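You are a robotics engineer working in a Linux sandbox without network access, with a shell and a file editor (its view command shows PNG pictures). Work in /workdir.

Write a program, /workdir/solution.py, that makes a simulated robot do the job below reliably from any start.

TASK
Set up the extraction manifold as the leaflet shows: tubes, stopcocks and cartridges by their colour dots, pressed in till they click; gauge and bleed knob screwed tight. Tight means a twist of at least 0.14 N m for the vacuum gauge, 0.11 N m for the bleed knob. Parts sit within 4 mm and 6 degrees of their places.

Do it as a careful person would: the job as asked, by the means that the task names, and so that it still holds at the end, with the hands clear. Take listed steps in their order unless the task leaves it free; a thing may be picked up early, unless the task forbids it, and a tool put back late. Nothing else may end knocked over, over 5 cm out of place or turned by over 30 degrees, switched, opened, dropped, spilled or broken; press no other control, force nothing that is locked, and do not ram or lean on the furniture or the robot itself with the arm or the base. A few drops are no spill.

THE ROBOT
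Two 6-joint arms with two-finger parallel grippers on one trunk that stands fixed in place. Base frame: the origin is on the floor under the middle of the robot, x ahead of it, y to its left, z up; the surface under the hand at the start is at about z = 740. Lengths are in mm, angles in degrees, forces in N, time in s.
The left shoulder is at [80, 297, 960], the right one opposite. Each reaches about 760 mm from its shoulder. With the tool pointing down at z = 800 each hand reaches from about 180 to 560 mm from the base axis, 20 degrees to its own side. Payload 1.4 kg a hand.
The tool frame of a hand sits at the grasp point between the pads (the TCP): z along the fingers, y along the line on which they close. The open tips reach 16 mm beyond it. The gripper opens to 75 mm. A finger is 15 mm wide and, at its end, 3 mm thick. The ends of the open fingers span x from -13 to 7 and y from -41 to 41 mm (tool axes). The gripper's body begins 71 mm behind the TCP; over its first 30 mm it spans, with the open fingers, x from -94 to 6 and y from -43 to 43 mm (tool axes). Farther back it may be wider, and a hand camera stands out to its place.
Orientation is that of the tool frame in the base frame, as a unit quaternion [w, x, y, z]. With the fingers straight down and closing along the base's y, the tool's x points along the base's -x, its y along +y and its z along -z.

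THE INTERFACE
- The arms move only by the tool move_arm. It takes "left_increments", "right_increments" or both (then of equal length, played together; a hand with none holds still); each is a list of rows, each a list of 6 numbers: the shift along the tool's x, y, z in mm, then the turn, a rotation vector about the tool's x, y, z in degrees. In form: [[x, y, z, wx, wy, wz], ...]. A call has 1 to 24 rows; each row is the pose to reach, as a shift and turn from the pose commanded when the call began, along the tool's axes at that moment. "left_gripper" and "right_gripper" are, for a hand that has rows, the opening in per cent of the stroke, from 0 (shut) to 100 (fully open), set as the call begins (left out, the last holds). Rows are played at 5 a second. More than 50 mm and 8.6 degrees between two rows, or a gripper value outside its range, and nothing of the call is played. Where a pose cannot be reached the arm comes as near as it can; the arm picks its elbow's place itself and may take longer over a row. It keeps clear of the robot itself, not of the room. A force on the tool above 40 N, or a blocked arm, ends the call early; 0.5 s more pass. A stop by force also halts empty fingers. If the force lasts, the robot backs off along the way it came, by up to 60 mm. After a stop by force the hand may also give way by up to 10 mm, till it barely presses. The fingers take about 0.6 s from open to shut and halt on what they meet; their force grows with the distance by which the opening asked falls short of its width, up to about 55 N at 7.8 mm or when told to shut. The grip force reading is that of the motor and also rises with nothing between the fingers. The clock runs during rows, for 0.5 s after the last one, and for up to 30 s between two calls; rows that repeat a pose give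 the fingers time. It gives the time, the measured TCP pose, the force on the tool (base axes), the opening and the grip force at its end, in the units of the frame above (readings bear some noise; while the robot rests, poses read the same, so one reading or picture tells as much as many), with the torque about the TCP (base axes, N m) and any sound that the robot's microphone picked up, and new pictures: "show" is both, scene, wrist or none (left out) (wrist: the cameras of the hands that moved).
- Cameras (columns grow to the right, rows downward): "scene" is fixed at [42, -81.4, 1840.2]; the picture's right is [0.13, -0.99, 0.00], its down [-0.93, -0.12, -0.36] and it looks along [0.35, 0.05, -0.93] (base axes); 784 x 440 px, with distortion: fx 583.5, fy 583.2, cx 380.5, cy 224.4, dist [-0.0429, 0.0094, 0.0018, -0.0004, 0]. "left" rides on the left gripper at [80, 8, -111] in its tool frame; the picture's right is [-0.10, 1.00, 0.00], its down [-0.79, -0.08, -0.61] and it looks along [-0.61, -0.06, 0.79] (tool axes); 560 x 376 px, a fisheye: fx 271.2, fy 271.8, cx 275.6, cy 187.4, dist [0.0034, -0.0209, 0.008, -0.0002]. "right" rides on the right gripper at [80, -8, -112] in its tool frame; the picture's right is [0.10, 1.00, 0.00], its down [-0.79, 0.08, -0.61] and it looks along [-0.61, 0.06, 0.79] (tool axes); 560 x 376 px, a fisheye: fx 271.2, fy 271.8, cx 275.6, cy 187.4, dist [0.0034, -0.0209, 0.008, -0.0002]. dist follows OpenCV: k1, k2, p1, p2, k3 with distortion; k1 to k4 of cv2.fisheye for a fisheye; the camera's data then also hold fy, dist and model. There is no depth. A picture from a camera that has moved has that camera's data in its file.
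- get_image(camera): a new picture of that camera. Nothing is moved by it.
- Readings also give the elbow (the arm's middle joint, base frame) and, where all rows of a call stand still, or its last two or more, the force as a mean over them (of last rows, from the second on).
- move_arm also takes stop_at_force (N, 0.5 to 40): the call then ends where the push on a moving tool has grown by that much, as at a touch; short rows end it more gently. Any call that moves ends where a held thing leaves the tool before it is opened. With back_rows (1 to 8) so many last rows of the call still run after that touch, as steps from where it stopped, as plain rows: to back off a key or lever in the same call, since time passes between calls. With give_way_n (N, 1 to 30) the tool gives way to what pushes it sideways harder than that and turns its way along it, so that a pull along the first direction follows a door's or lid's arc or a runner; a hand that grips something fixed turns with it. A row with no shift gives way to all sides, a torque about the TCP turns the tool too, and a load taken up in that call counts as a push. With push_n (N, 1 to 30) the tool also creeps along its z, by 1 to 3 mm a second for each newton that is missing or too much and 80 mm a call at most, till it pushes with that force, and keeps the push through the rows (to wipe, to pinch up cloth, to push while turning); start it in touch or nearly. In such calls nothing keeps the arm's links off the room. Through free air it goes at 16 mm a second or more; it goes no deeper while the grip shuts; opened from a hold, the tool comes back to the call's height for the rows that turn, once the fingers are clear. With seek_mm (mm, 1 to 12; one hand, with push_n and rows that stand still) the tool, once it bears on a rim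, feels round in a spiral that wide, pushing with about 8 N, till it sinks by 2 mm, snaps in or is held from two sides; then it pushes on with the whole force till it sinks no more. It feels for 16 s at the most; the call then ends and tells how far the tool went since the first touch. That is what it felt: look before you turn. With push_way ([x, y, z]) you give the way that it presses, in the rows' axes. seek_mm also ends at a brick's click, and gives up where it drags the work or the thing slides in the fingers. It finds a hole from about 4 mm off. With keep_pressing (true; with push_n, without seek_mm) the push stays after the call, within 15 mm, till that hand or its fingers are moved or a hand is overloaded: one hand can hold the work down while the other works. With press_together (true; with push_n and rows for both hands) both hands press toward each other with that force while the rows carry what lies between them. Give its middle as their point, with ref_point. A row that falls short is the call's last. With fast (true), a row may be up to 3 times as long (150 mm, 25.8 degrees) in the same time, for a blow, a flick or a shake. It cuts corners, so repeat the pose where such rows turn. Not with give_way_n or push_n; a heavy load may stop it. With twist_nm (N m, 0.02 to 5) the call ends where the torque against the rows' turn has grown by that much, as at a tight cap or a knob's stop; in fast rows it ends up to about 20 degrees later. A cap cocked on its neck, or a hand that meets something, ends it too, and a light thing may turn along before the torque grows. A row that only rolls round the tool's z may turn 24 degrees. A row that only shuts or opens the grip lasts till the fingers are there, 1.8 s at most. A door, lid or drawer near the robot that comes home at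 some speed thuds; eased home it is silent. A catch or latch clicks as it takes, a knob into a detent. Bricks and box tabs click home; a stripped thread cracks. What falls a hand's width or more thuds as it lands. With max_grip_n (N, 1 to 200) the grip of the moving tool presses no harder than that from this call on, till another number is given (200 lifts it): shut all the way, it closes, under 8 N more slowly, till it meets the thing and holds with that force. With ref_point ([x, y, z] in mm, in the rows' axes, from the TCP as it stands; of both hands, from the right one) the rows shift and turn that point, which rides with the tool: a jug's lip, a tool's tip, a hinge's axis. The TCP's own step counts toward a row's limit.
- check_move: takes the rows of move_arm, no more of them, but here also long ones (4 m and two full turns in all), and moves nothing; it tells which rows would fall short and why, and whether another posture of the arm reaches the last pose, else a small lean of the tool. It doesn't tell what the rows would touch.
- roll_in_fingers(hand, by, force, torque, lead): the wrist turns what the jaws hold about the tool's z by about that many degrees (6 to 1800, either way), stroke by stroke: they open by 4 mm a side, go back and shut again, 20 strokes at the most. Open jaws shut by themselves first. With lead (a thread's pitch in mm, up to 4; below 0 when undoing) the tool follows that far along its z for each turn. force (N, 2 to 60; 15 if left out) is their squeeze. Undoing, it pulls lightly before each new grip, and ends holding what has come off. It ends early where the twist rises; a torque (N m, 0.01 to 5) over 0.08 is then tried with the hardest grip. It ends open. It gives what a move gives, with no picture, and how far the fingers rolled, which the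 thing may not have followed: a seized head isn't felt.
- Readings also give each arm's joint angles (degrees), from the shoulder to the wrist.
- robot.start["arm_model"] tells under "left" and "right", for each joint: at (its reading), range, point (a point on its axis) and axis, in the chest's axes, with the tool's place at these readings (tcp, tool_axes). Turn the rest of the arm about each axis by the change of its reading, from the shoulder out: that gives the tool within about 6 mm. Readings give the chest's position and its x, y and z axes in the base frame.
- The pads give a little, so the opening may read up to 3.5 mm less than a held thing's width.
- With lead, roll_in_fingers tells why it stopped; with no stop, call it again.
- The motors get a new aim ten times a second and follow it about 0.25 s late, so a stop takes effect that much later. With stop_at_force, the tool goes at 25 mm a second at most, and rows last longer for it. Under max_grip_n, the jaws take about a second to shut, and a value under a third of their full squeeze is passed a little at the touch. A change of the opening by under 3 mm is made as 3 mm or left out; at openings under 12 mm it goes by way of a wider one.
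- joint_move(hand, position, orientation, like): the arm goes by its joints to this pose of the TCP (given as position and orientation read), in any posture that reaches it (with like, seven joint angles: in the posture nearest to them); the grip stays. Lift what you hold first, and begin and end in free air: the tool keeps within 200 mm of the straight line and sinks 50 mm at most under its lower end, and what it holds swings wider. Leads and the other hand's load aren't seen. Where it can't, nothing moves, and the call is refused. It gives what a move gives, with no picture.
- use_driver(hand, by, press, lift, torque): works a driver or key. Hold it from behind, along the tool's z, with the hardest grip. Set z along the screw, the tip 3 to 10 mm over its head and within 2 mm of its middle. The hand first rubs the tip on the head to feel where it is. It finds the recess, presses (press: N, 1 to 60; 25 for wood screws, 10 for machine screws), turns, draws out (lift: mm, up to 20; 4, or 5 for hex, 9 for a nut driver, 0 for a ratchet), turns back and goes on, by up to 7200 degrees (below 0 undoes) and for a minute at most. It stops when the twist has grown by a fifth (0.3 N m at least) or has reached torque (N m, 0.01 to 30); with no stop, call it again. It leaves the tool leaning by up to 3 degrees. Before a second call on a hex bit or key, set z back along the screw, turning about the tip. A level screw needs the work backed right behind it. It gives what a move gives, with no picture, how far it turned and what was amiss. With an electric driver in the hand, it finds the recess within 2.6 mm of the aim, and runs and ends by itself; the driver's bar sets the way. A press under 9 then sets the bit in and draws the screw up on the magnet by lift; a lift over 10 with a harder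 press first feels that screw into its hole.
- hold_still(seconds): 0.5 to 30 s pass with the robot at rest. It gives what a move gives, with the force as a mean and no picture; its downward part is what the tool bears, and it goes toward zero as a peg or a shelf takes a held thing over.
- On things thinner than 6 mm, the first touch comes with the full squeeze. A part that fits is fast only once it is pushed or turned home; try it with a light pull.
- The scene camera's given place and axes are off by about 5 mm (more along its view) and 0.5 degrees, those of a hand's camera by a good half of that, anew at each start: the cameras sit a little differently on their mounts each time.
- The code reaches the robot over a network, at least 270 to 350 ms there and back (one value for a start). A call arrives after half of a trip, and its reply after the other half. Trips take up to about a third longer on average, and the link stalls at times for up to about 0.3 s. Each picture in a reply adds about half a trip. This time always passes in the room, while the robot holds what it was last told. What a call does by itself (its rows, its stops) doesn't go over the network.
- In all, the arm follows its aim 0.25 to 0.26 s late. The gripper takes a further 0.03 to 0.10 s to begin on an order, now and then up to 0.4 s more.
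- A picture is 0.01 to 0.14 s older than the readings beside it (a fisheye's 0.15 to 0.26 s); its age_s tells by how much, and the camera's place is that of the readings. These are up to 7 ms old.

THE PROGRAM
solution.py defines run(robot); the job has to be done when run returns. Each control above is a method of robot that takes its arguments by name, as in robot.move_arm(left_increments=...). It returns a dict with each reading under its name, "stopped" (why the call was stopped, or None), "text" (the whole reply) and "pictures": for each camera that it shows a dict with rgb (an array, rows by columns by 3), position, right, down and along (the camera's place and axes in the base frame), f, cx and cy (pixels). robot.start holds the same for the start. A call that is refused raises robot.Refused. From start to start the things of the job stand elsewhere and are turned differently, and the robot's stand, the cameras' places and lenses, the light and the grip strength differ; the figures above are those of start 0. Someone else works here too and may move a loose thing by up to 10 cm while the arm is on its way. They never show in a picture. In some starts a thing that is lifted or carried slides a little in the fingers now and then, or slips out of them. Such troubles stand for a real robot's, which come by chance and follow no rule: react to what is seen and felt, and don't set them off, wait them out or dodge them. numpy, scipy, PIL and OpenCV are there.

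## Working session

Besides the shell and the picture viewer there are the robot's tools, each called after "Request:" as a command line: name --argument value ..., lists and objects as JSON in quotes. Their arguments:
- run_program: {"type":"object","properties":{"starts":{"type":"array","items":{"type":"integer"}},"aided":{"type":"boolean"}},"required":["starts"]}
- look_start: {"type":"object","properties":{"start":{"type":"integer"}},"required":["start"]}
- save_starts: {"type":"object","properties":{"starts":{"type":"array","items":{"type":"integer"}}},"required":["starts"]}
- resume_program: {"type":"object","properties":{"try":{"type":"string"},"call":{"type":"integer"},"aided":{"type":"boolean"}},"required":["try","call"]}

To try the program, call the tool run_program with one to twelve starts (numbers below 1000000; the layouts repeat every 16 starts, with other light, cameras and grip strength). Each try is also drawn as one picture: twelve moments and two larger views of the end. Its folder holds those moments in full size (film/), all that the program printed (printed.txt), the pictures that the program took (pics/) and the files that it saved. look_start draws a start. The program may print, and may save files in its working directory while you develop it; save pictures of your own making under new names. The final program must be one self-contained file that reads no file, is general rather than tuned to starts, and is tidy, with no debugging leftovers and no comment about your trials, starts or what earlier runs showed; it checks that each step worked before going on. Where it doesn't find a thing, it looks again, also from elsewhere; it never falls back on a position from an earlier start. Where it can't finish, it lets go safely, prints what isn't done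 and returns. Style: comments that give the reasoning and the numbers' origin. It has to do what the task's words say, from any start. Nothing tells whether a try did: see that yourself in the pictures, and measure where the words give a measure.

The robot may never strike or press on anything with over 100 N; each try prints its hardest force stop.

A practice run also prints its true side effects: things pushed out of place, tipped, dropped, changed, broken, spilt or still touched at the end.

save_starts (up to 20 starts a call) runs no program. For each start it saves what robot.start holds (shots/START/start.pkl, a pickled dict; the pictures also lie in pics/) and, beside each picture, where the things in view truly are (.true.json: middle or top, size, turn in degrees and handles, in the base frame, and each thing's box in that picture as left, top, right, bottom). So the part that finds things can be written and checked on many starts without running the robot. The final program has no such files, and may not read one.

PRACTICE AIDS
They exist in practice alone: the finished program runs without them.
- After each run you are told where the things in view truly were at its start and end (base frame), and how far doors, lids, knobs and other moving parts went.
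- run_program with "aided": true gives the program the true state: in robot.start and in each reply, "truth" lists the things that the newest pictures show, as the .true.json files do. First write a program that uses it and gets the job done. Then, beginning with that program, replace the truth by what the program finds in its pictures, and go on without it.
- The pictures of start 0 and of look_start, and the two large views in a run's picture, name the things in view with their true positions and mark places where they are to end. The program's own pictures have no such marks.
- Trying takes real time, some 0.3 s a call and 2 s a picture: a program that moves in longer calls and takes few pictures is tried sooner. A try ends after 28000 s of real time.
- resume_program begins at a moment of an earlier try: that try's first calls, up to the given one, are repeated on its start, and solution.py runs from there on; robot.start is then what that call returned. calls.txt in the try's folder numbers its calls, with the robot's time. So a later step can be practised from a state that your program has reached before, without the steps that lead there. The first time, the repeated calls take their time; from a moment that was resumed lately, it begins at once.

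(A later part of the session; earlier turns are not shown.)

```bash
cd /workdir; cat src/b_things.py src/c_vision.py
```

```text
# ---------------------------------------------------------------- the kit

# Frames: x runs from the red dot to the grey one, dots and levers face -y, z = 0 is the foot.
# The sizes were measured on the kit with the cameras.
COLOURS = ('red', 'yellow', 'green', 'blue', 'purple')
PORTS = dict(zip(COLOURS + ('grey',), 36 * (np.arange(6) - 2.5)))
TANK_FLOOR, TANK_RIM, BLOCK_TOP, RACK_TOP, LID_UNDER, LID_TOP, TRAY_TOP = 10, 122, 32, 60, 20, 42, 30
LID_HEIGHT = 104
VALVE_HOLES = {'gauge': (-32, -93.3), 'knob': (32, -93.3)}
# Rows of the tray: their y, the height of a part's foot in them, and the radius of their holes.
TRAY_ROWS = {'tube': (48, 4, 8.8), 'cartridge': (0, 4, 8.8), 'stopcock': (-48, 22, 2.6)}
TRAY_X = 42 * (np.arange(6) - 2.5)
# The coloured band of a part: its radius, and the heights between which it lies.
BANDS = {'tube': (8.1, 78.2, 96), 'cartridge': (7.8, 44.4, 64), 'stopcock': (5.9, 26, 34.7)}
# Parts that are the same at any spin about their axis.
SPINNING = ('tube', 'cartridge', 'plug', 'gauge', 'knob')


def tank_shape():
    teal, centre = np.array(TINTS['teal']), (0, -79.7)
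    edges = [frame(118.3, 45.2, TANK_RIM, teal, skyline=False), frame(111, 38, TANK_RIM, -teal, skyline=False),
             frame(56.3, 34.6, BLOCK_TOP, LIGHT, centre, step=7), skirt(56.3, 34.6, 1, LIGHT, centre, (EX, -EX, -EY)),
             ring((*VALVE_HOLES['gauge'], BLOCK_TOP), 6.5, -LIGHT), ring((*VALVE_HOLES['knob'], BLOCK_TOP), 4, -LIGHT)]
    glass = [block((-118.3, 118.3), y, (0, TANK_RIM)) for y in ((-45.2, -38), (38, 45.2))]
    glass += [block(x, (-45.2, 45.2), (0, TANK_RIM)) for x in ((-118.3, -111), (111, 118.3))]
    solids = [block((-56.3, 56.3), (-114.3, -45), (0, BLOCK_TOP)), block((56, 86), (-85, -74), (10, 22))]
    return edges, solids, glass


def rack_shape():
    edges = [frame(109, 36.3, RACK_TOP, LIGHT), skirt(109, 36.3, 0, LIGHT, sides=(EX, -EX))]
    for colour, x in PORTS.items():
        edges += [ring((x, -24.2, RACK_TOP), 6.7, TINTS[colour], 10), ring((x, 0, RACK_TOP), 8.5, -LIGHT, 10)]
    return edges, [block((-109, 109), (-36, 36), (0, RACK_TOP)), block((-3, 3), (-15, 15), (RACK_TOP, 108))], []


def lid_shape():
    edges = [frame(122, 48, 30, LIGHT), skirt(122, 48, LID_UNDER, LIGHT), frame(109, 12.2, LID_TOP, (-0.6, -0.6, 1.3))]
    for colour, x in PORTS.items():
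        edges += [ring((x, -29.2, 30), 7.6, TINTS[colour], 10), ring((x, 0, LID_TOP), 2.8, -LIGHT, 8)]
    solids = [block((-122, 122), (-48, 48), (LID_UNDER, 30)), block((-109, 109), (-12, 12), (30, LID_TOP))]
    return edges, solids, [block((-109, 109), (-36, 36), (0, LID_UNDER))]


def tray_shape():
    return [frame(128, 70, TRAY_TOP, LIGHT, skyline=False)], [block((-128, 128), (-70, 70), (0, TRAY_TOP))], []


def stand_shape():
    edges = [frame(65, 28, 15, LIGHT, skyline=False, step=7), ring((-32, 0, 15), 7, -LIGHT), ring((32, 0, 15), 4.4, -LIGHT)]
    return edges, [block((-65, 65), (-28, 28), (0, 15))], []


def leaflet_shape():
    sheet = spun(0, 60, (0, 0, 3))
    edges = [line((-211, 0, 0), (211, 0, 0), EY, LIGHT)]
    edges += [line((x, 0, 0), (x, 150, 0), -np.sign(x) * EX, LIGHT) for x in (-211, 211)]
    board = block((-211, 211), (0, 350), (-30, 0))
    return [moved(sheet, np.vstack(edges))], [(sheet @ board[0], *board[1:]), block((-211, 211), (0, 160), (0, 6))], []


def tube_shape(colour=None):
    edges = [barrel(8.1, 40, 100, LIGHT, '-f'), barrel(8.1, 8, 40, LIGHT, '--')]
    if colour:
        edges.append(barrel(*BANDS['tube'], TINTS[colour]))
    return edges, [], [rod(8, 0, 100)]


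def cartridge_shape(colour=None):
    edges = [barrel(10.5, 72.5, 74, LIGHT, '-f', 1), barrel(7.7, 11, 44, LIGHT, '--', 5), barrel(1.9, 0, 6, LIGHT, 'f-')]
    if colour:
        edges.append(barrel(*BANDS['cartridge'], TINTS[colour]))
    return edges, [rod(7.8, 9, 73), rod(10.5, 72.5, 74), rod(2, 0, 9)], []


def stopcock_shape(colour=None):
    edges = [ring((0, 0, 35), 2.7, -LIGHT, 8)]
    if colour:
        edges += [barrel(*BANDS['stopcock'], TINTS[colour], 'bf', 2), posts(1.5, 2, 10, 26, TINTS[colour], (0, -12))]
    return edges, [rod(6, 8, 35), rod(2, 0, 8), block((-3.5, 3.5), (-15, 0), (10, 25))], []


def luer_outline():
    """The stem and body of a stopcock or the plug, which only stand out away from the pale tray and lid."""
    return either(np.vstack([barrel(2, 0, 7, LIGHT, 'f-'), barrel(5.8, 8, 26, LIGHT, 'f-', 4)]))


def plug_shape():
    return [ring((0, 0, 26), 5.7, LIGHT), barrel(5.7, 8, 25, -LIGHT, 'b-', 2)], [rod(5.7, 8, 26), rod(2, 0, 8)], []


def gauge_shape():
    edges = [ring((0, 0, 39.6), 20.6, LIGHT, 36), either(barrel(20.7, 18.1, 40, LIGHT, 'ff')), near_rim(20.3, 18.6, -EZ),
             barrel(5.5, 0, 10, TINTS['brass'], 'f-'), barrel(9.3, 9.2, 18, TINTS['brass'], 'f-')]
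    return edges, [rod(21, 18, 40), rod(9, 10, 18), rod(5.5, 0, 10)], []


def knob_shape():
    edges = [barrel(12.9, 13.4, 28.4, TINTS['orange'], 'ff'), barrel(3.6, 0, 9.7, TINTS['brass'], 'f-', 2),
             barrel(7, 9.7, 13.4, TINTS['brass'], '--', 1), ring((0, 0, 9.7), 7, (-1, 0.7, 0.3), 14, -EZ),
             near_rim(12.7, 28.4, EZ), near_rim(12.7, 13.4, -EZ)]
    return edges, [rod(13, 14, 28), rod(3.6, 0, 14)], []


SHAPES = dict(tank=tank_shape, rack=rack_shape, lid=lid_shape, tray=tray_shape, stand=stand_shape,
              leaflet=leaflet_shape, tube=tube_shape, cartridge=cartridge_shape, stopcock=stopcock_shape,
              plug=plug_shape, gauge=gauge_shape, knob=knob_shape)
# Stubby parts have much the same outline in several poses, so their colours have to tell how they lie:
# each surface with its colour (None for the part's own), the merit of showing it, and the cost of not.
COATS = {'gauge': [(coat(5.5, 0, 16), 'brass', 20, 8), (coat(21, 18, 40, 11), 'dull', 0, 100)],
         'knob': [(coat(3.6, 0, 12), 'brass', 15, 4), (coat(13, 14, 28, 7), 'orange', 0, 20)],
         'stopcock': [(coat(5.9, 26, 35), None, 0, 20), (line((0, -13, 11), (0, -13, 25), EY, NONE, 2, least=-1), None, 5, 8)]}


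def on_side(radius, middle, slant=0.0):
    return spun(1, 90 - slant, (0, 0, radius)) @ pose((0, 0, -middle))


# The ways in which a thing can rest on the bench; those not named only stand.
RESTS = {'gauge': [pose(), on_side(21, 29), spun(1, 180, (0, 0, 40)), on_side(22.8, 29, 40)],
         'knob': [pose(), on_side(13, 21), spun(1, 180, (0, 0, 28)), on_side(14.7, 21, 33)],
         'cartridge': [on_side(9.1, 41, 2.5)], 'tube': [on_side(8, 50)],
         'stopcock': [on_side(6, 21) @ spun(2, roll) for roll in (6, 174)], 'plug': [on_side(5.7, 17)]}
# One that fell or was pushed may also have landed on its end, or lean on something.
ON_END = {'cartridge': [pose(), spun(1, 180, (0, 0, 74))], 'tube': [pose()], 'stopcock': [pose()], 'plug': [pose()]}
PROPPED = {'gauge': [on_side(23, 29, slant) for slant in (-22, 22)], 'knob': [on_side(14, 21, -22)],
           'cartridge': [on_side(height, 41, slant) for height, slant in ((18, -20), (18, 20), (30, 43), (38, 65))],
           'tube': [on_side(height, 50, slant) for height, slant in ((22, -18), (22, 18), (38, 40), (47, 58), (50, 73))],
           'stopcock': [on_side(11, 21, slant) @ spun(2, roll) for slant in (-20, 20) for roll in (6, 174)],
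           'plug': [on_side(9, 17, slant) for slant in (-20, 20)]}


class Thing:
    """A part of the kit and what is known of it."""

    def __init__(self, kind, colour=None):
        self.kind = kind
        self.pose = None
        self.seat, self.depth = None, 0.0
        self.holder, self.missed = None, 0
        self.astray = self.vouched = self.done = False
        self.paint(colour)

    def paint(self, colour):
        self.colour = colour
        self.name = f'{colour} {self.kind}' if colour else self.kind
        edges, self.opaque, self.clear = SHAPES[self.kind](*[colour] * (self.kind in TRAY_ROWS))
        self.edges = np.vstack(edges)

    def solids(self, at=None, clear=True):
        at = self.pose if at is None else at
        return [(at @ T, half, rounded) for T, half, rounded in self.opaque + self.clear * clear]

    def is_round(self):
        """Whether it stands so that turning it on the bench changes nothing."""
        return self.kind in SPINNING and abs(self.pose[2, 2]) > 0.9

    def rests(self, at):
        """Whether this is a pose in which it lies on the bench."""
        ways = RESTS.get(self.kind, [pose()]) + ON_END.get(self.kind, [])
        return any(np.abs(at[2] - raised(rest, BENCH)[2]).max() < 1e-3 for rest in ways)

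    def marks(self):
        """Points of the thing by whose colour it can be picked out of a picture."""
        if self.kind in ('rack', 'lid'):
            y, z = (-24.2, RACK_TOP) if self.kind == 'rack' else (-29.2, 30)
            return [((PORTS[colour], y, z), colour) for colour in COLOURS]
        if self.kind in BANDS:
            return [((0, 0, np.mean(BANDS[self.kind][1:])), self.colour)]
        return dict(tank=[((0, -41.6, TANK_RIM), 'teal'), ((0, 41.6, TANK_RIM), 'teal')],
                    tray=[((105, 20, TRAY_TOP), 'pale')], stand=[((0, 0, 15), 'pale')],
                    leaflet=[((0, 5, 12), 'pale')], plug=[((0, 0, 17), 'pale')],
                    gauge=[((0, 0, 36), 'pale'), ((0, 0, 8), 'yellow')], knob=[((0, 0, 21), 'orange')])[self.kind]


# ---------------------------------------------------------------- pictures

# The middle and half width of each hue, and its least saturation; the bench is a dull blue.
HUES = {'red': (0, 12, 0.3), 'orange': (22, 11, 0.45), 'yellow': (47, 13, 0.33), 'green': (137, 24, 0.25),
        'teal': (182, 17, 0.2), 'blue': (228, 11, 0.45), 'purple': (269, 20, 0.25), 'brass': (48, 16, 0.25)}


class Picture:
    """A hand's picture with its fisheye lens; `place` is the camera's pose as the robot gives it."""

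    def __init__(self, data):
        self.rgb = np.asarray(data['rgb'])
        self.size = np.array(self.rgb.shape[1::-1])
        self.focal = np.array([data['f'], data['fy']])
        self.centre = np.array([data['cx'], data['cy']])
        self.dist = list(data['dist'])
        axes = np.column_stack([data['right'], data['down'], data['along']])
        self.place = pose(data['position'], Rotation.from_matrix(axes).as_matrix())
        image = self.rgb.astype(np.float32)
        self.sharp = cv2.GaussianBlur(image, (0, 0), 0.7)
        soft = cv2.GaussianBlur(image, (0, 0), 1.5)
        self.slopes = np.dstack(np.gradient(soft, axis=(1, 0))).reshape(-1, 6)
        self.hsv = cv2.cvtColor(self.sharp / 255, cv2.COLOR_RGB2HSV).reshape(-1, 3)
        self.hidden = np.zeros(self.rgb.shape[:2], np.uint8)

    def bend(self, flat):
        """The lens law of cv2.fisheye, on angles from the axis."""
        k, r2 = self.dist, (flat ** 2).sum(-1, keepdims=True)
        return flat * (1 + r2 * (k[0] + r2 * (k[1] + r2 * (k[2] + r2 * k[3]))))

    def project(self, points):
        """Pixels of points given in the camera's frame."""
        side, depth = points[..., :2], points[..., 2:]
        off = np.linalg.norm(side, axis=-1, keepdims=True) + 1e-9
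        return self.bend(side / off * np.minimum(np.arctan2(off, depth), 1.4)) * self.focal + self.centre

    def rays(self, pixels):
        bent = (np.asarray(pixels, float) - self.centre) / self.focal
        flat = bent.copy()
        for _ in range(8):
            flat += bent - self.bend(flat)
        off = np.linalg.norm(flat, axis=-1, keepdims=True) + 1e-9
        return np.concatenate([flat / off * np.sin(off), np.cos(off)], -1)

    def cells(self, pixels):
        whole = np.clip(np.rint(pixels).astype(np.int32), 0, self.size - 1)
        return whole[..., 1] * self.size[0] + whole[..., 0]

    def shows(self, points, between=False):
        """Which of these points lie in the picture, in the lens's field and not behind the hand."""
        pixels = self.project(points)
        return (((pixels > 4) & (pixels < self.size - 5)).all(-1) & (unit(points)[..., 2] > 0.5)
                & (self.hidden.ravel()[self.cells(pixels)] <= between))

    def hide(self, points, front=False):
        """Rule out what a convex body covers; only a front part hides what is between the pads."""
        pixels = np.rint(self.project(points[unit(points)[:, 2] > 0.2])).astype(np.int32)
        if len(pixels) > 2:
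            hull = cv2.convexHull(pixels)
            cv2.fillConvexPoly(self.hidden, hull, 1 + front)
            cv2.polylines(self.hidden, [hull], True, 1 + front, 1 if front else 7)

    def is_colour(self, pixels, colour):
        """Whether these pixels have the colour; 'pale' is anything well brighter than most of them."""
        hue, depth, value = self.hsv[self.cells(pixels)].T
        if colour == 'pale':
            return value > 1.3 * np.percentile(value, 35)
        if colour == 'dull':
            return (depth < 0.45) | (value < 0.2)
        middle, width, least = HUES[colour]
        return (np.abs((hue - middle + 180) % 360 - 180) < width) & (depth > least) & (value > (0.08 if colour == 'brass' else 0.2))

    def normals(self, view, edges):
        """Pixels of the edges, and the direction across each that points to its inner side."""
        pixels = self.project(apply(view, edges[:, POINT]))
        along = unit(self.project(apply(view, edges[:, POINT] + edges[:, ALONG] / 2)) - pixels)
        inward = self.project(apply(view, edges[:, POINT] + edges[:, INWARD] / 2)) - pixels
        across = along[:, ::-1] * [-1, 1]
        return pixels, across * np.where((across * inward).sum(1) < 0, -1, 1)[:, None]

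    def agreement(self, pixels, across, edges):
        """-1 to 1: whether the picture changes at these pixels as each edge says it should."""
        weights = (across[:, :, None] * edges[:, None, TINT]).reshape(-1, 6).astype(np.float32)
        return saturated(np.einsum('...k,...k', self.slopes[self.cells(pixels)], weights), edges, 4)

    def find_edges(self, pixels, across, edges, reach):
        """The step nearest to each pixel, across its edge, and whether there is one at all."""
        steps = np.arange(-reach - 1, reach + 1.1, 0.5)
        profile = 0
        for side in (-1, 0, 1):
            at = (pixels + side * across[:, ::-1] * [-1, 1])[:, None] + across[:, None] * steps[:, None]
            profile = profile + cv2.remap(self.sharp, at.astype(np.float32), None, cv2.INTER_CUBIC,
                                          borderMode=cv2.BORDER_REPLICATE) / 3
        profile = (profile * edges[:, None, TINT]).sum(2)
        slope = profile[:, 2:] - profile[:, :-2]
        slope = np.where(edges[:, EITHER, None], np.abs(slope), slope)
        before, here, after = slope[:, :-2], slope[:, 1:-1], slope[:, 2:]
        peaks = np.where((here >= before) & (here > after) & (here > 3), here, 0)
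        best = np.arange(len(pixels)), (peaks * np.exp(-0.5 * (steps[2:-2] / reach) ** 2)).argmax(1)
        bow = np.minimum(before[best] - 2 * here[best] + after[best], -1e-6)
        offset = steps[2:-2][best[1]] + np.clip((before[best] - after[best]) / bow, -1, 1) / 4
        return pixels + across * offset[:, None], peaks[best] > 0


def saturated(change, edges, knee):
    """A change of colour as a vote, so that one strong stray edge counts no more than a right one."""
    vote = change / (np.abs(change) + knee)
    return np.where(edges[:, EITHER], np.abs(vote) - 0.2, vote)


def facing(edges, eye):
    """Which edges can be seen from a point given in their own frame."""
    sight = unit(eye - edges[:, POINT])
    return (((sight * edges[:, SHOWN]).sum(-1) > edges[:, LEAST])
            & ((sight * edges[:, TURNED]).sum(-1) <= 0))


def screened(points, eye, screens, depth=0.8, first=3.0):
    """Whether the line of sight to each point runs through a solid, by more than the depth."""
    steps = np.r_[first, np.arange(6, 40, 4), np.arange(40, 130, 7), np.arange(130, 420, 25)]
    steps = np.minimum(steps, np.linalg.norm(eye - points, axis=1)[:, None])
    probes = points[:, None] + unit(eye - points)[:, None] * steps[..., None]
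    return screens.distance(probes.reshape(-1, 3), 3).reshape(len(points), -1).min(1) < -depth


class Fit:
    """Least-squares fit of the camera's pose and of things' poses to the edges in one picture.

    The unknowns are rows (shift and turn), each with a prior spread: one for the frame that
    carries the camera, and one for each thing. Things in the camera's own hand move with it.
    """

    def __init__(self, picture, carrier, mount, spread):
        self.picture, self.mount = picture, mount
        self.priors, self.spreads = [carrier], [np.array(spread, float)]
        self.rows = np.zeros((1, 6))
        self.items = []
        self.covariance = np.eye(6)

    def pose(self, k):
        return self.priors[k] @ from_row(self.change(k))

    def camera(self):
        return self.pose(0) @ self.mount

    def change(self, k):
        return self.rows[k] * self.spreads[k]

    def view(self, k):
        return inverse(self.mount if self.items[k - 1]['held'] else self.camera()) @ self.pose(k)

    def linearise(self, k, points):
        """Pixels of a thing's points, and how they move with each unknown (in its spreads)."""
        view = self.view(k)
        seen = apply(view, points)
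        pixels = self.picture.project(seen)
        lens = np.stack([self.picture.project(seen + 0.01 * e) - pixels for e in np.eye(3)], -1) * 100

        def moves(frame, local):
            shift = lens @ frame[:3, :3]
            return np.concatenate([shift, np.radians(np.cross(local[:, None], shift))], -1)

        slopes = np.zeros((len(points), 2, len(self.rows), 6))
        slopes[:, :, k] = moves(view, points) * self.spreads[k]
        if not self.items[k - 1]['held']:
            slopes[:, :, 0] = -moves(inverse(self.mount), apply(self.mount, seen)) * self.spreads[0]
        return pixels, slopes.reshape(len(points), 2, -1)

    def visible(self, k):
        item, view = self.items[k - 1], self.view(k)
        edges = item['edges']
        edges = edges[facing(edges, inverse(view)[:3, 3])]
        between = np.abs(apply(self.pose(k), edges[:, POINT])[:, 1]) < item['gap'] / 2 + 1.5
        edges = edges[self.picture.shows(apply(view, edges[:, POINT]), between & item['held'])]
        if item['screens'] is not None and len(edges):
            # The screens were placed round the thing's expected pose, so the test is made there.
            at = self.priors[0] @ self.priors[k] if item['held'] else self.priors[k]
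            edges = edges[~screened(apply(at, edges[:, POINT]), apply(at, inverse(view)[:3, 3]), item['screens'])]
        return edges

    def solve(self, tolerance):
        for _ in range(3):
            normal, right = np.eye(self.rows.size), -self.rows.ravel()
            for k, item in enumerate(self.items, 1):
                points, found, across = item['matches']
                if len(points):
                    pixels, slopes = self.linearise(k, points)
                    slopes = np.einsum('ni,nij->nj', across, slopes)
                    item['misses'] = ((found - pixels) * across).sum(1)
                    # Neighbouring samples of an edge share their errors, hence a whole pixel each.
                    weights = 1 / (1 + (item['misses'] / tolerance) ** 2) / max(1.0, tolerance) ** 2
                    # Glare makes a whole thing look about 0.4 px larger or smaller; that is solved for too.
                    swell, total = weights @ slopes, weights.sum() + 1 / 0.4 ** 2
                    normal = normal + slopes.T @ (slopes * weights[:, None]) - np.outer(swell, swell) / total
                    right = right + slopes.T @ (weights * item['misses']) - swell * (weights @ item['misses']) / total
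            self.covariance = np.linalg.inv(normal)
            self.rows = self.rows + (self.covariance @ right).reshape(-1, 6)

    def search(self, k):
        """Try the ways in which the thing may lie off in the picture, on a grid about 3 px fine."""
        edges = self.visible(k)
        edges = edges[::len(edges) // 110 + 1]
        pixels, slopes = self.linearise(k, edges[:, POINT])
        across = self.picture.normals(self.view(k), edges)[1]
        root = np.linalg.cholesky(self.covariance)
        _, sizes, ways = np.linalg.svd(slopes.reshape(2 * len(edges), -1) @ root, full_matrices=False)
        sizes = sizes[:5] / np.sqrt(len(edges))
        step = 2.5
        while np.prod(2 * (2.7 * sizes // step) + 1) > 25000:
            step *= 1.1
        grid = np.stack(np.meshgrid(*[np.arange(-(2.7 * s // step), 2.7 * s // step + 1) * step / (s + 1e-9)
                                      for s in sizes]), -1).reshape(-1, len(sizes))
        grid = grid[(grid ** 2).sum(1) < 11]
        changes = grid @ ways[:len(sizes)] @ root.T
        tried = pixels + (changes @ slopes.reshape(2 * len(edges), -1).T).reshape(len(grid), -1, 2)
        scores = self.picture.agreement(tried, across, edges).mean(1) - 0.006 * (grid ** 2).sum(1)
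        self.rows = self.rows + changes[scores.argmax()].reshape(-1, 6)

    def add(self, edges, prior, spread, held=False, screens=None, least=0.5, gap=0.0):
        """Match one more thing. Gives its number, or None if too few of its edges are found."""
        before = self.rows, self.covariance
        item = dict(edges=edges, held=held, gap=gap, screens=screens, share=0.0, count=0, shown=0)
        self.items.append(item)
        self.priors.append(prior)
        self.spreads.append(np.array(spread, float) + 1e-3)
        self.rows = np.vstack([self.rows, np.zeros(6)])
        self.covariance = np.eye(self.rows.size)
        self.covariance[:-6, :-6] = before[1]
        k = len(self.items)
        if len(self.visible(k)) >= 10:
            self.search(k)
            for reach in (5, 3.5, 2.5, 2):
                shown = self.visible(k)
                if len(shown) < 10:
                    item['share'] = 0.0
                    break
                pixels, across = self.picture.normals(self.view(k), shown)
                found, there = self.picture.find_edges(pixels, across, shown, reach)
                item['matches'], item['misses'] = (shown[there, POINT], found[there], across[there]), np.zeros(0)
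                self.solve(reach / 4)
                item['count'] = int((np.abs(item['misses']) < 1).sum())
                item['share'], item['shown'] = item['count'] / len(shown), len(shown)
        self.last = item
        if item['share'] >= least and item['count'] >= 8:
            return k
        for kept in (self.items, self.priors, self.spreads):
            kept.pop()
        self.rows, self.covariance = before
        return None


def contrast(picture, camera, edges, axes, origins, count):
    """-1 to 1 for each origin: how well the picture bears out so many edges of a thing placed there."""
    view, shown = inverse(camera), edges[facing(edges, (camera[:3, 3] - np.median(origins, 0)) @ axes)]
    some = shown[np.linspace(0, len(shown) - 1, min(count, len(shown))).astype(int)]
    steps = some[:, POINT] + np.array([2.5, -2.5])[:, None, None] * some[:, INWARD]
    seen = apply(view, origins)[:, None, None] + steps @ (view[:3, :3] @ axes).T
    colours = picture.sharp.reshape(-1, 3)[picture.cells(picture.project(seen.astype(np.float32)))]
    return saturated(((colours[:, 0] - colours[:, 1]) * some[:, TINT]).sum(-1), some, 15).sum(1) / max(len(some), 10)


def best_few(scored):
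    chosen = []
    for score, T in sorted(scored, key=lambda pair: -pair[0])[:120]:
        if score > 0.1 and len(chosen) < 4 and all(max(np.divide(apart(T, other), (15, 25))) > 1 for other in chosen):
            chosen.append(T)
    return chosen


def candidates(picture, camera, edges, marks, rest, ground, screens, headings):
    """The likeliest few poses of a thing that rests in this way on one of the ground's points.

    Each spot of the right colour is tried as one of the thing's marks, at each of the headings.
    """
    view, eye = inverse(camera), camera[:3, 3]
    edges, scored = moved(rest, edges), []
    for point, colour in marks:
        point = apply(rest, point)
        spots = ground[np.linalg.norm(ground - eye, axis=1) < 600] + point[2] * EZ
        spots = spots[picture.shows(apply(view, spots))]
        if len(spots):
            spots = spots[picture.is_colour(picture.project(apply(view, spots)), colour)]
        if len(spots) * len(headings) > 300000:
            spots = spots[(np.rint((spots[:, :2] - spots[0, :2]) / 4) % 2 == 0).all(1)]
        if len(spots):
            spots = spots[~screened(spots, eye, screens, -2, 0.1)]
        for axes in turn(2, headings) if len(spots) else ():
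            origins = spots - axes @ point
            # A few edges weed out most spots; all of them then rank the rest.
            for count, kept in ((16, 40), (90, 3)):
                scores = contrast(picture, camera, edges, axes, origins, count)
                best = np.argsort(-scores)[:kept]
                origins, scores = origins[best], scores[best]
            scored += [(score, pose(origin, axes)) for score, origin in zip(scores, origins)]
    return [T @ rest for T in best_few(scored)]


def candidates_askew(picture, camera, edges, dots):
    """The likeliest few poses of the rack or the lid, however they lean.

    Three evenly spaced dots fix the line on which all lie; the roll about that line is tried out.
    """
    pixels, rays, scored = np.indices(picture.size).T.reshape(-1, 2), [], []
    for _, colour in dots:
        mask = picture.is_colour(pixels, colour).reshape(picture.hidden.shape).astype(np.uint8)
        stats, middles = cv2.connectedComponentsWithStats(mask)[2:]
        areas = stats[1:, cv2.CC_STAT_AREA]
        rays.append([camera[:3, :3] @ picture.rays(middles[k + 1]) for k in np.argsort(-areas)[:5] if areas[k] > 20])
    for trio in ((0, 2, 4), (0, 1, 2), (1, 2, 3), (2, 3, 4)):
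        first, _, last = (np.array(dots[k][0]) for k in trio)
        for a, b, c in itertools.product(*(rays[k] for k in trio)):
            depths = np.linalg.lstsq(np.column_stack([a, c]), 2 * b, rcond=None)[0]
            ends = depths[:, None] * [a, c]
            if depths.min() > 0.6 and angle_between(ends.sum(0), b) < 0.4 and angle_between(a, c) > 7:
                ends *= (last - first)[0] / np.linalg.norm(ends[1] - ends[0])
                along = ends[1] - ends[0]
                for axes in turn(2, heading(along)) @ turn(1, angle_between(along, EZ) - 90) @ turn(0, np.arange(-96, 97, 6)):
                    origin = camera[:3, 3] + ends[0] - axes @ first
                    scored.append((contrast(picture, camera, edges, axes, origin[None], 200)[0], pose(origin, axes)))
    return best_few(scored)
```

```bash
cd /workdir; cat runs/029_start3/printed.txt | cut -c1-200 | tail -60; cat dev/lk.py; cat dev/t92.py; cat dev/ck.py; cat dev/x9.py
```

```text
Stopped: the gauge is not to be seen.
calls 107 real 444s cpu 66s troubles 1
# recorded looks of a run: picture + tool pose
from ck import *
def looks(run):
    d='/workdir/runs/'+run.replace('_','_start'); L={}
    with open(d+'/looks.pkl','rb') as f:
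        while True:
            try: r=pickle.load(f); L[r['n']]=r
            except EOFError: break
    with open(d+'/log.pkl','rb') as f:
        while True:
            try: n,name,kw,o=pickle.load(f)
            except EOFError: break
            if n in L: L[n]['data']=o['pictures'][L[n]['hand']]
    return L
def data_of(r):
    p=dict(r['data']); p['rgb']=cv2.imdecode(np.frombuffer(p['rgb'],np.uint8),1); return p
class FV(View):
    def __init__(s,j,r):
        s.arm=j.arms[r['hand']]; s.arm.mount=r['mount']; s.data=data_of(r); s.gap=r['gap']; s.T=r['tool']; s.joints=posture(r['hand'],s.T); s.load=None; s.n=r['n']
    def tool(s): return s.T
def crop(v,point,half=30,sc=5,edges=None,T=None):
    p=v.picture(); C=inverse(v.camera()); c=p.project(apply(C,point)); k=half*271/np.linalg.norm(apply(C,point)); z=half*sc/k
    M=np.array([[-z,0,half*sc+z*c[0]],[0,-z,half*sc+z*c[1]]]); im=cv2.warpAffine(p.rgb[:,:,::-1].copy(),M,(2*half*sc,)*2,flags=cv2.INTER_CUBIC)
    if edges is not None:
        e=edges[facing(edges,apply(inverse(T),v.camera()[:3,3]))]
        for u in p.project(apply(C@T,e[:,POINT])): cv2.circle(im,tuple(np.rint((M@np.r_[u,1])*4).astype(int)),5,(255,0,255),-1,cv2.LINE_AA,2)
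    cv2.putText(im,str(v.n),(3,14),0,.5,(0,255,255),1); return im
def sheet(ims,cols):
    ims=ims+[0*ims[0]]*(-len(ims)%cols); cv2.imwrite('/workdir/v/a.png',np.vstack([np.hstack(ims[i:i+cols]) for i in range(0,len(ims),cols)]))
# offline scans for dropped parts against the truth
from lk import *
import pickle
def truth(run,name):
    f=open(f"/workdir/runs/{run.replace('_','_start')}/log.pkl",'rb'); T={}
    while True:
        try: n,_,kw,o=pickle.load(f)
        except EOFError: return T
        for t in (o.get('truth') or []):
            if all(w in t['name'] for w in name.replace('plug','stopper').split()): T[n]=np.array(t['centre'],float)
ims=[]
for a in sys.argv[1:]:
    run,name,ns=a.split(':'); name=name.replace('_',' '); L=looks(run); TR=truth(run,name)
    for n in map(int,ns.split(',')):
        n=min(m for m in L if m>=n); r=L[n]
        fs=sorted(glob.glob(f"/workdir/runs/{run.replace('_','_start')}/s[01]*.pkl")); j=ckpt(run,max(int(f[-8:-4]) for f in fs if int(f[-8:-4])<=n)); w=j.world; t=[t for t in w.things if t.name==name][0]; v=FV(j,r)
        for o in w.things:
            if o.name in r['things']: o.pose=r['things'][o.name][0]
        mid=TR[min(TR,key=lambda m:abs(m-n-3))]; t.astray=True; t.seat=None; t0=time.time(); S=j.scan(v,t,[(mid[0]-140,mid[0]+140),(mid[1]-140,mid[1]+140)])
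        print(run,n,f'{time.time()-t0:.0f}s',' '.join(f'{s.merit:.0f}/{s.share*100:.0f} d{np.hypot(*(apply(s.pose,(0,0,Solids(t.solids(pose())).high.max(0)[2]/2))-mid)[:2]):.0f}^{s.pose[2,2]:.1f}r{s.pose[2,0]:.0f};' for s in S[:4]))
        ims.append(crop(v,S[0].middle,33,3,w.edges(t),S[0].pose) if S else crop(v,mid,33,3))
sheet(ims,6)
# load a checkpoint's world offline
from dry import *
import glob,pickle
class Un(pickle.Unpickler):
    def persistent_load(s,n): return None if n=='LOG' else globals()[n]
def ckpt(run,call):
    fs=sorted(glob.glob(f"/workdir/runs/{run.replace('_','_start')}/s0*.pkl")+glob.glob(f"/workdir/runs/{run.replace('_','_start')}/s1*.pkl")); f=[f for f in fs if int(f[-8:-4])>=call][0]
    job=Un(open(f,'rb')).load()
    for t in job.world.things: t.paint(t.colour)
    return job
def dry_of(run,call):
    o=ckpt(run,call); j=Dry.__new__(Dry); j.world=o.world; j.belief=Belief(j.world); j.arms={h:FA(h,j.belief) for h in HANDS}; j.reasons={}; return j
MAXT=14; MAXS=5400
```

```bash
cd /workdir/dev; diff ../src_027/h_scout.py ../src/h_scout.py | head -150; diff ../src_027/b_things.py ../src/b_things.py; W=190 ./st.sh 55 107 029_3 | head -70; ls ../runs/029_start3
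```

```text
9c9
<                   gauge=34, knob=22, cartridge=18, tube=18, stopcock=12, plug=12)
---
>                   gauge=34, knob=22, cartridge=18, tube=18, stopcock=20, plug=16)
32c32
<                 self.merit += (merit + cost) * fit.picture.is_colour(pixels, colour).mean() - cost
---
>                 self.merit += (merit + cost) * fit.picture.is_colour(pixels, colour or thing.colour).mean() - cost
119c119,120
<         for rest in RESTS.get(thing.kind, [pose()]) + (PROPPED.get(thing.kind, []) if thing.astray else []):
---
>         rare = ON_END.get(thing.kind, []) + PROPPED.get(thing.kind, [])
>         for rest in RESTS.get(thing.kind, [pose()]) + rare * thing.astray:
121c122
<                 headings = [0] if abs(rest[2, 2]) > 0.9 else range(0, 360, 9)
---
>                 headings = [0] if thing.kind in SPINNING and abs(rest[2, 2]) > 0.99 else range(0, 360, 9)
247c248
<             raise Trouble(f'the {thing.name} is not to be seen')
---
>             raise Impasse(f'the {thing.name} is not to be seen')
261c262
<         """Whether a picture shows the site's thing standing there."""
---
>         """Whether a picture shows the site's thing standing there; if so it is noted, turned as it is seen."""
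263c264,265
<         fit = self.match(self.look_at(site.own.high.max(0) * EZ + site.at[:3, 3] * (1, 1, 0)))[0]
---
>         top = site.own.high.max(0) * EZ + site.at[:3, 3] * (1, 1, 0)
>         view = self.look_at(top)
265c267,279
<         return bool(self.offer(fit, thing.edges, site.place(), (1, 1, 2, 2, 2, 2), screens, 0.6))
---
>         edges = thing.edges[np.hypot(*thing.edges[:, :2].T) < 8] if thing.kind == 'stopcock' else thing.edges
>         if not self.offer(self.match(view)[0], edges, site.place(), (1, 1, 2, 2, 2, 2), screens, 0.6):
>             return False
>         angle = self.lever_angle(site, [view, self.look_at(top, 1)]) if thing.kind == 'stopcock' else 0
>         self.settle(thing, site, spun(2, angle))
>         return True
> 
>     def lever_angle(self, site, views):
>         """How far a stopcock is turned in its site, as these views bear it out best."""
>         starts = site.place() @ spun(2, np.arange(0, 360, 10))
>         rows = [list(filter(None, (self.sight(view, site.thing, start) for view in views))) for start in starts]
>         ranks = np.array([sum(sighting.rank for sighting in row) for row in rows])
>         return heading((np.exp(ranks / 2) - 1) @ spokes(len(starts)))
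272,275c286,289
<         for site in sites:
<             if site.seat and np.hypot(*(thing.pose - site.at)[:2, 3]) < 15 and self.stands_in(site):
<                 self.settle(thing, site, pose())
<                 return
---
>         holes = [site for site in [*sites, *free_holes(self.world, thing)]
>                  if site.seat and np.hypot(*(thing.pose - site.at)[:2, 3]) < 17]
>         if holes and self.stands_in(holes[0]):
>             return
82a83,87
> def luer_outline():
>     """The stem and body of a stopcock or the plug, which only stand out away from the pale tray and lid."""
>     return either(np.vstack([barrel(2, 0, 7, LIGHT, 'f-'), barrel(5.8, 8, 26, LIGHT, 'f-', 4)]))
> 
> 
103,104c108,109
< # The valve parts are nearly as round as balls, so their colours have to tell how they lie: each
< # surface with its colour, the merit of showing it, and the cost of not showing it.
---
> # Stubby parts have much the same outline in several poses, so their colours have to tell how they lie:
> # each surface with its colour (None for the part's own), the merit of showing it, and the cost of not.
106c111,112
<          'knob': [(coat(3.6, 0, 12), 'brass', 15, 4), (coat(13, 14, 28, 7), 'orange', 0, 20)]}
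---
>          'knob': [(coat(3.6, 0, 12), 'brass', 15, 4), (coat(13, 14, 28, 7), 'orange', 0, 20)],
>          'stopcock': [(coat(5.9, 26, 35), None, 0, 20), (line((0, -13, 11), (0, -13, 25), EY, NONE, 2, least=-1), None, 5, 8)]}
114c120
< RESTS = {'gauge': [pose(), on_side(21, 29), spun(1, 180, (0, 0, 40))],
---
> RESTS = {'gauge': [pose(), on_side(21, 29), spun(1, 180, (0, 0, 40)), on_side(22.8, 29, 40)],
117,118c123,125
<          'stopcock': [on_side(6, 21) @ spun(2, roll) for roll in (-15, -90, -165)], 'plug': [on_side(5.7, 17)]}
< # One that fell or was pushed may also lean on something.
---
>          'stopcock': [on_side(6, 21) @ spun(2, roll) for roll in (6, 174)], 'plug': [on_side(5.7, 17)]}
> # One that fell or was pushed may also have landed on its end, or lean on something.
> ON_END = {'cartridge': [pose(), spun(1, 180, (0, 0, 74))], 'tube': [pose()], 'stopcock': [pose()], 'plug': [pose()]}
120c127,130
<            'cartridge': [on_side(18, 41, slant) for slant in (-20, 20)], 'tube': [on_side(22, 50, slant) for slant in (-18, 18)]}
---
>            'cartridge': [on_side(height, 41, slant) for height, slant in ((18, -20), (18, 20), (30, 43), (38, 65))],
>            'tube': [on_side(height, 50, slant) for height, slant in ((22, -18), (22, 18), (38, 40), (47, 58), (50, 73))],
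>            'stopcock': [on_side(11, 21, slant) @ spun(2, roll) for slant in (-20, 20) for roll in (6, 174)],
>            'plug': [on_side(9, 17, slant) for slant in (-20, 20)]}
150c160,161
<         return any(np.abs(at[2] - raised(rest, BENCH)[2]).max() < 1e-3 for rest in RESTS.get(self.kind, [pose()]))
---
>         ways = RESTS.get(self.kind, [pose()]) + ON_END.get(self.kind, [])
>         return any(np.abs(at[2] - raised(rest, BENCH)[2]).max() < 1e-3 for rest in ways)
[55] r 21 e [-1.3 -0.2 -0.4] 0.2 at [274.7 -557.6 976.3] F [0.4 -0.5 0.2] T [3 1 0] gap 75.1 
[56] l 23 e [-0.3 1.5 -2.] 0.2 at [504.9 192.4 936.9] F [-1.8 1.3 -0.8] T [-1 4 -3] gap 75.1 
[57] l 17 e [1.2 1.6 -0.7] 0.2 at [371.1 -125.8 906.] F [0.7 0.4 -0.3] T [-1 -2 -1] gap 75.1 
[58] l 6 e [0. 0.9 0.4] 0.1 at [394.6 -160.5 837.] F [0.5 -0.3 -0.1] T [0 1 6] gap 75.1 {o75.0}
[59] look l d [1.5 -0.3 -1.2 -0. -0.1 0.1] tank:71/100 rack:106/81 stand:76/97 tray:37/92
[59] >> inspect gauge [439.2 364.8] missed 0
[60] l 8 e [0.8 -2.9 -1.9] 0.1 at [351.2 -104.3 954.3] F [0.1 0.4 -0.8] T [-2 -3 0] gap 75.1 
[61] l 23 e [0.1 0.9 0.8] 0.1 at [409.1 354.4 856.1] F [-2.2 -0.4 -0.3] T [-1 -2 0] gap 75.1 {o75.0}
[62] l 2 e [0. 0.7 0.5] 0.3 at [405.5 359.7 854.5] F [0.1 0.3 -0.7] T [1 0 -1] gap 75.1 {o75.0}
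[63] look l d [1.1 -0.3 -0.7 -0. 0. 0.1] tray:401/86
[64] l 7 e [0.1 -0.1 0.3] 0.3 at [375.9 353.9 837.] F [1.2 0.8 -0.7] T [-1 -1 0] gap 75.1 {o75.0}
[65] look l d [-0.2 0.8 -0.2 -0. -0.1 -0.1] tray:346/75
[65] >> inspect gauge [686.5 47.2] missed 0
[66] l 17 e [0.4 -0.9 1.9] 0.7 at [578.2 90.2 911.6] F [-0.7 0.9 -0.6] T [0 -1 -1] gap 75.1 
[67] l 4 e [-1.9 -0.7 0.6] 0.2 at [595.6 83.6 875.6] F [-3.1 1. 0.6] T [-2 -4 -3] gap 75.1 {o75.0}
[68] look l d [0.1 0.1 0.2 0.1 -0.2 -0.1] lid:150/87 tank:50/98
[69] l 9 e [0.7 -1. 0.4] 0.3 at [627.8 122.1 875.3] F [0.8 -0.1 -0.3] T [-1 -4 0] gap 75.1 {o75.0}
[70] look l d [3.1 -5.2 -0.1 0.1 0. 0.1] tank:100/95 lid:92/63 tray:113/81 stand:65/88
[70] >> inspect gauge [202. 172.3] missed 0
[71] l 23 e [2. -2.4 1.] 0.4 at [343.4 542.6 973.3] F [-1.5 -1. -1.5] T [3 -2 -1] gap 75.1 
[72] l 7 e [0.5 1.6 0.4] 0.1 at [276.5 558.9 977.] F [0.4 1.2 -1.] T [-1 1 1] gap 75.1 
[73] r 23 e [-0.2 -2.2 -0.1] 0.4 at [437.3 -177.8 940.4] F [-1.9 -0.9 -0.6] T [-1 -2 -4] gap 75.1 {o75.0}
[74] r 20 e [2. 0.4 1.4] 0.2 at [189.2 123.6 902.3] F [0. -0.4 0.] T [1 -1 4] gap 75.1 {o75.0}
[75] look r d [0.2 -0.4 -0.3 -0.1 0.1 0.] tray:514/87
[76] r 16 e [0.7 0.2 0.8] 0.6 at [246.8 125.7 907.3] F [-0.9 -0.7 0.4] T [-1 0 0] gap 75.1 
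[77] r 5 e [1.4 -0.2 -0.] 0.1 at [246.7 125.7 836.6] F [1. 1.1 -0.5] T [0 -3 -1] gap 75.1 {o75.0}
[78] look r d [-0. 0. 0. 0. -0. -0.] 
[78] >> inspect gauge [632.9 76.6] missed 0
[79] r 4 e [-0.4 -0.8 -1.] 0.1 at [246.1 125.2 870.2] F [-0.7 1.3 -0.2] T [2 -1 -2] gap 75.1 
[80] r 23 e [0.6 2. -0.9] 0.3 at [442.3 -333.9 939.4] F [1.9 -0.4 -0.4] T [-5 -1 5] gap 75.1 
[81] r 17 e [3.9 0.4 -1.1] 0.7 at [279.8 -557. 975.7] F [0.2 -0.6 1.1] T [1 0 3] gap 75.1 
[82] l 23 e [-0.2 -1.7 -0.4] 0.2 at [503.9 145.6 929.5] F [-2.1 1.2 -0.9] T [2 1 4] gap 75.1 {o75.0}
[83] l 3 e [0.3 0.3 0.1] 0.4 at [501.4 128.2 928.6] F [-0.7 0.6 -0.5] T [-1 3 1] gap 75.1 {o75.0}
[84] look l d [-0.4 0.6 -0.4 0. -0.1 0.1] tank:173/95 tray:281/93 lid:122/70
[84] scan gauge 84 -24/40@640,48^0.6
[85] l 23 e [-0.1 0.8 -2.] 0.3 at [289.4 552.9 973.] F [0.2 0.6 0.1] T [2 0 0] gap 75.1 
[86] l 3 e [1.5 0.2 -1.2] 0.4 at [277.5 557.6 975.5] F [0.6 0.8 1.5] T [-2 -2 0] gap 75.1 
[87] r 23 e [1.8 -0.3 -1.3] 0.1 at [554.5 -196.6 952.6] F [-3. -1.1 -0.4] T [0 -5 5] gap 75.1 {o75.0}
[88] r 14 e [0.8 -0.8 -1.5] 0.2 at [492.5 67.5 927.1] F [0.6 -0.4 1.] T [3 -1 1] gap 75.1 {o75.0}
[89] look r d [0.6 0. 0.2 -0.1 0. 0.] tray:463/88 tank:89/100
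[89] scan gauge 89 -56/40@665,137^0.0
[89] >> inspect gauge [626. 175.6] missed 0
[90] r 23 e [1.3 0.3 0.3] 0.2 at [456.9 -443.6 972.8] F [2.3 -0.7 0.8] T [-1 3 2] gap 75.1 
[91] r 15 e [-0.2 1.7 -0.2] 0.5 at [275.8 -555.7 976.5] F [0.2 -0.5 0.8] T [2 -2 2] gap 75.1 
[92] l 23 e [2.6 0.4 0.8] 0.3 at [577.3 218.1 909.5] F [2.9 -0.5 0.8] T [-2 -1 -5] gap 75.1 {o75.0}
[93] l 4 e [1.3 1.5 0.9] 0.3 at [577.2 188.1 901.8] F [1.4 -0.5 0.2] T [2 0 0] gap 75.1 {o75.0}
[94] look l d [5.4 -2.1 1.1 0.1 0.2 0.3] tray:310/87 lid:82/91 tank:78/100
[95] l 7 e [-0.3 1.3 -2.1] 0.6 at [531.4 197.6 872.9] F [1.4 -0.1 0.6] T [-1 3 -1] gap 75.1 {o75.0}
[96] look l d [-0.4 -1.1 -0.3 0.1 -0.1 0.1] tray:383/85 tank:37/80
[96] >> inspect gauge [416.9 396.7] missed 0
[97] l 13 e [-0.3 -1.9 0.8] 0.4 at [383.5 386. 854.7] F [0.7 0.5 0.1] T [-1 -2 3] gap 75.1 {o75.0}
[98] look l d [0.4 0.5 0. -0. 0. 0.] tray:434/84
[98] scan gauge 98 -34/39@435,363^-0.0 -33/39@429,363^-0.0
[99] l 6 e [-0.2 0.4 -0.2] 0.4 at [354.6 380.2 836.4] F [1.9 0.4 -0.4] T [1 -2 -2] gap 75.1 {o75.0}
[100] look l d [1.7 -0.1 0.3 -0.1 0.1 -0.] tray:356/70 leaflet:9/90
[100] >> inspect gauge [203.7 -105.4] missed 0
[101] l 23 e [0.6 -0.4 0.1] 0.5 at [376.3 61.3 851.] F [-1.2 0. -0.7] T [1 1 1] gap 75.1 {o75.0}
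[102] l 15 e [2.4 -0.6 -0.3] 0.5 at [238.3 -94.6 853.6] F [-0.6 0.5 -0.8] T [-1 -2 -2] gap 75.1 {o75.0}
[103] look l d [0.4 1.3 -0.3 -0.1 0. 0.] stand:54/100
[104] l 4 e [-0. -0.1 -2.1] 0.2 at [230.5 -76.7 887.] F [0.9 0.1 0.6] T [-3 1 -1] gap 75.1 
[105] l 21 e [0.4 -0.4 0.5] 0.2 at [187. -57.4 901.5] F [0.3 -2.2 0.6] T [0 2 -1] gap 75.1 {o75.0}
[106] look l d [1.1 -1.6 0.8 0.1 0.1 0.1] tank:136/85 rack:88/89 stand:58/100
[106] scan gauge 106 5/53@168,-121^1.0 -3/50@164,-134^0.0 -4/57@162,-116^0.0
[106] TROUBLE the gauge is not to be seen
calls.txt
f0049.jpg
f0054.jpg
f0059.jpg
f0063.jpg
f0065.jpg
f0068.jpg
f0070.jpg
f0075.jpg
f0078.jpg
f0084.jpg
f0089.jpg
f0094.jpg
f0096.jpg
f0098.jpg
f0100.jpg
f0103.jpg
f0106.jpg
film
film.png
log.pkl
looks.pkl
pics
printed.txt
solution.py
trace.txt
```

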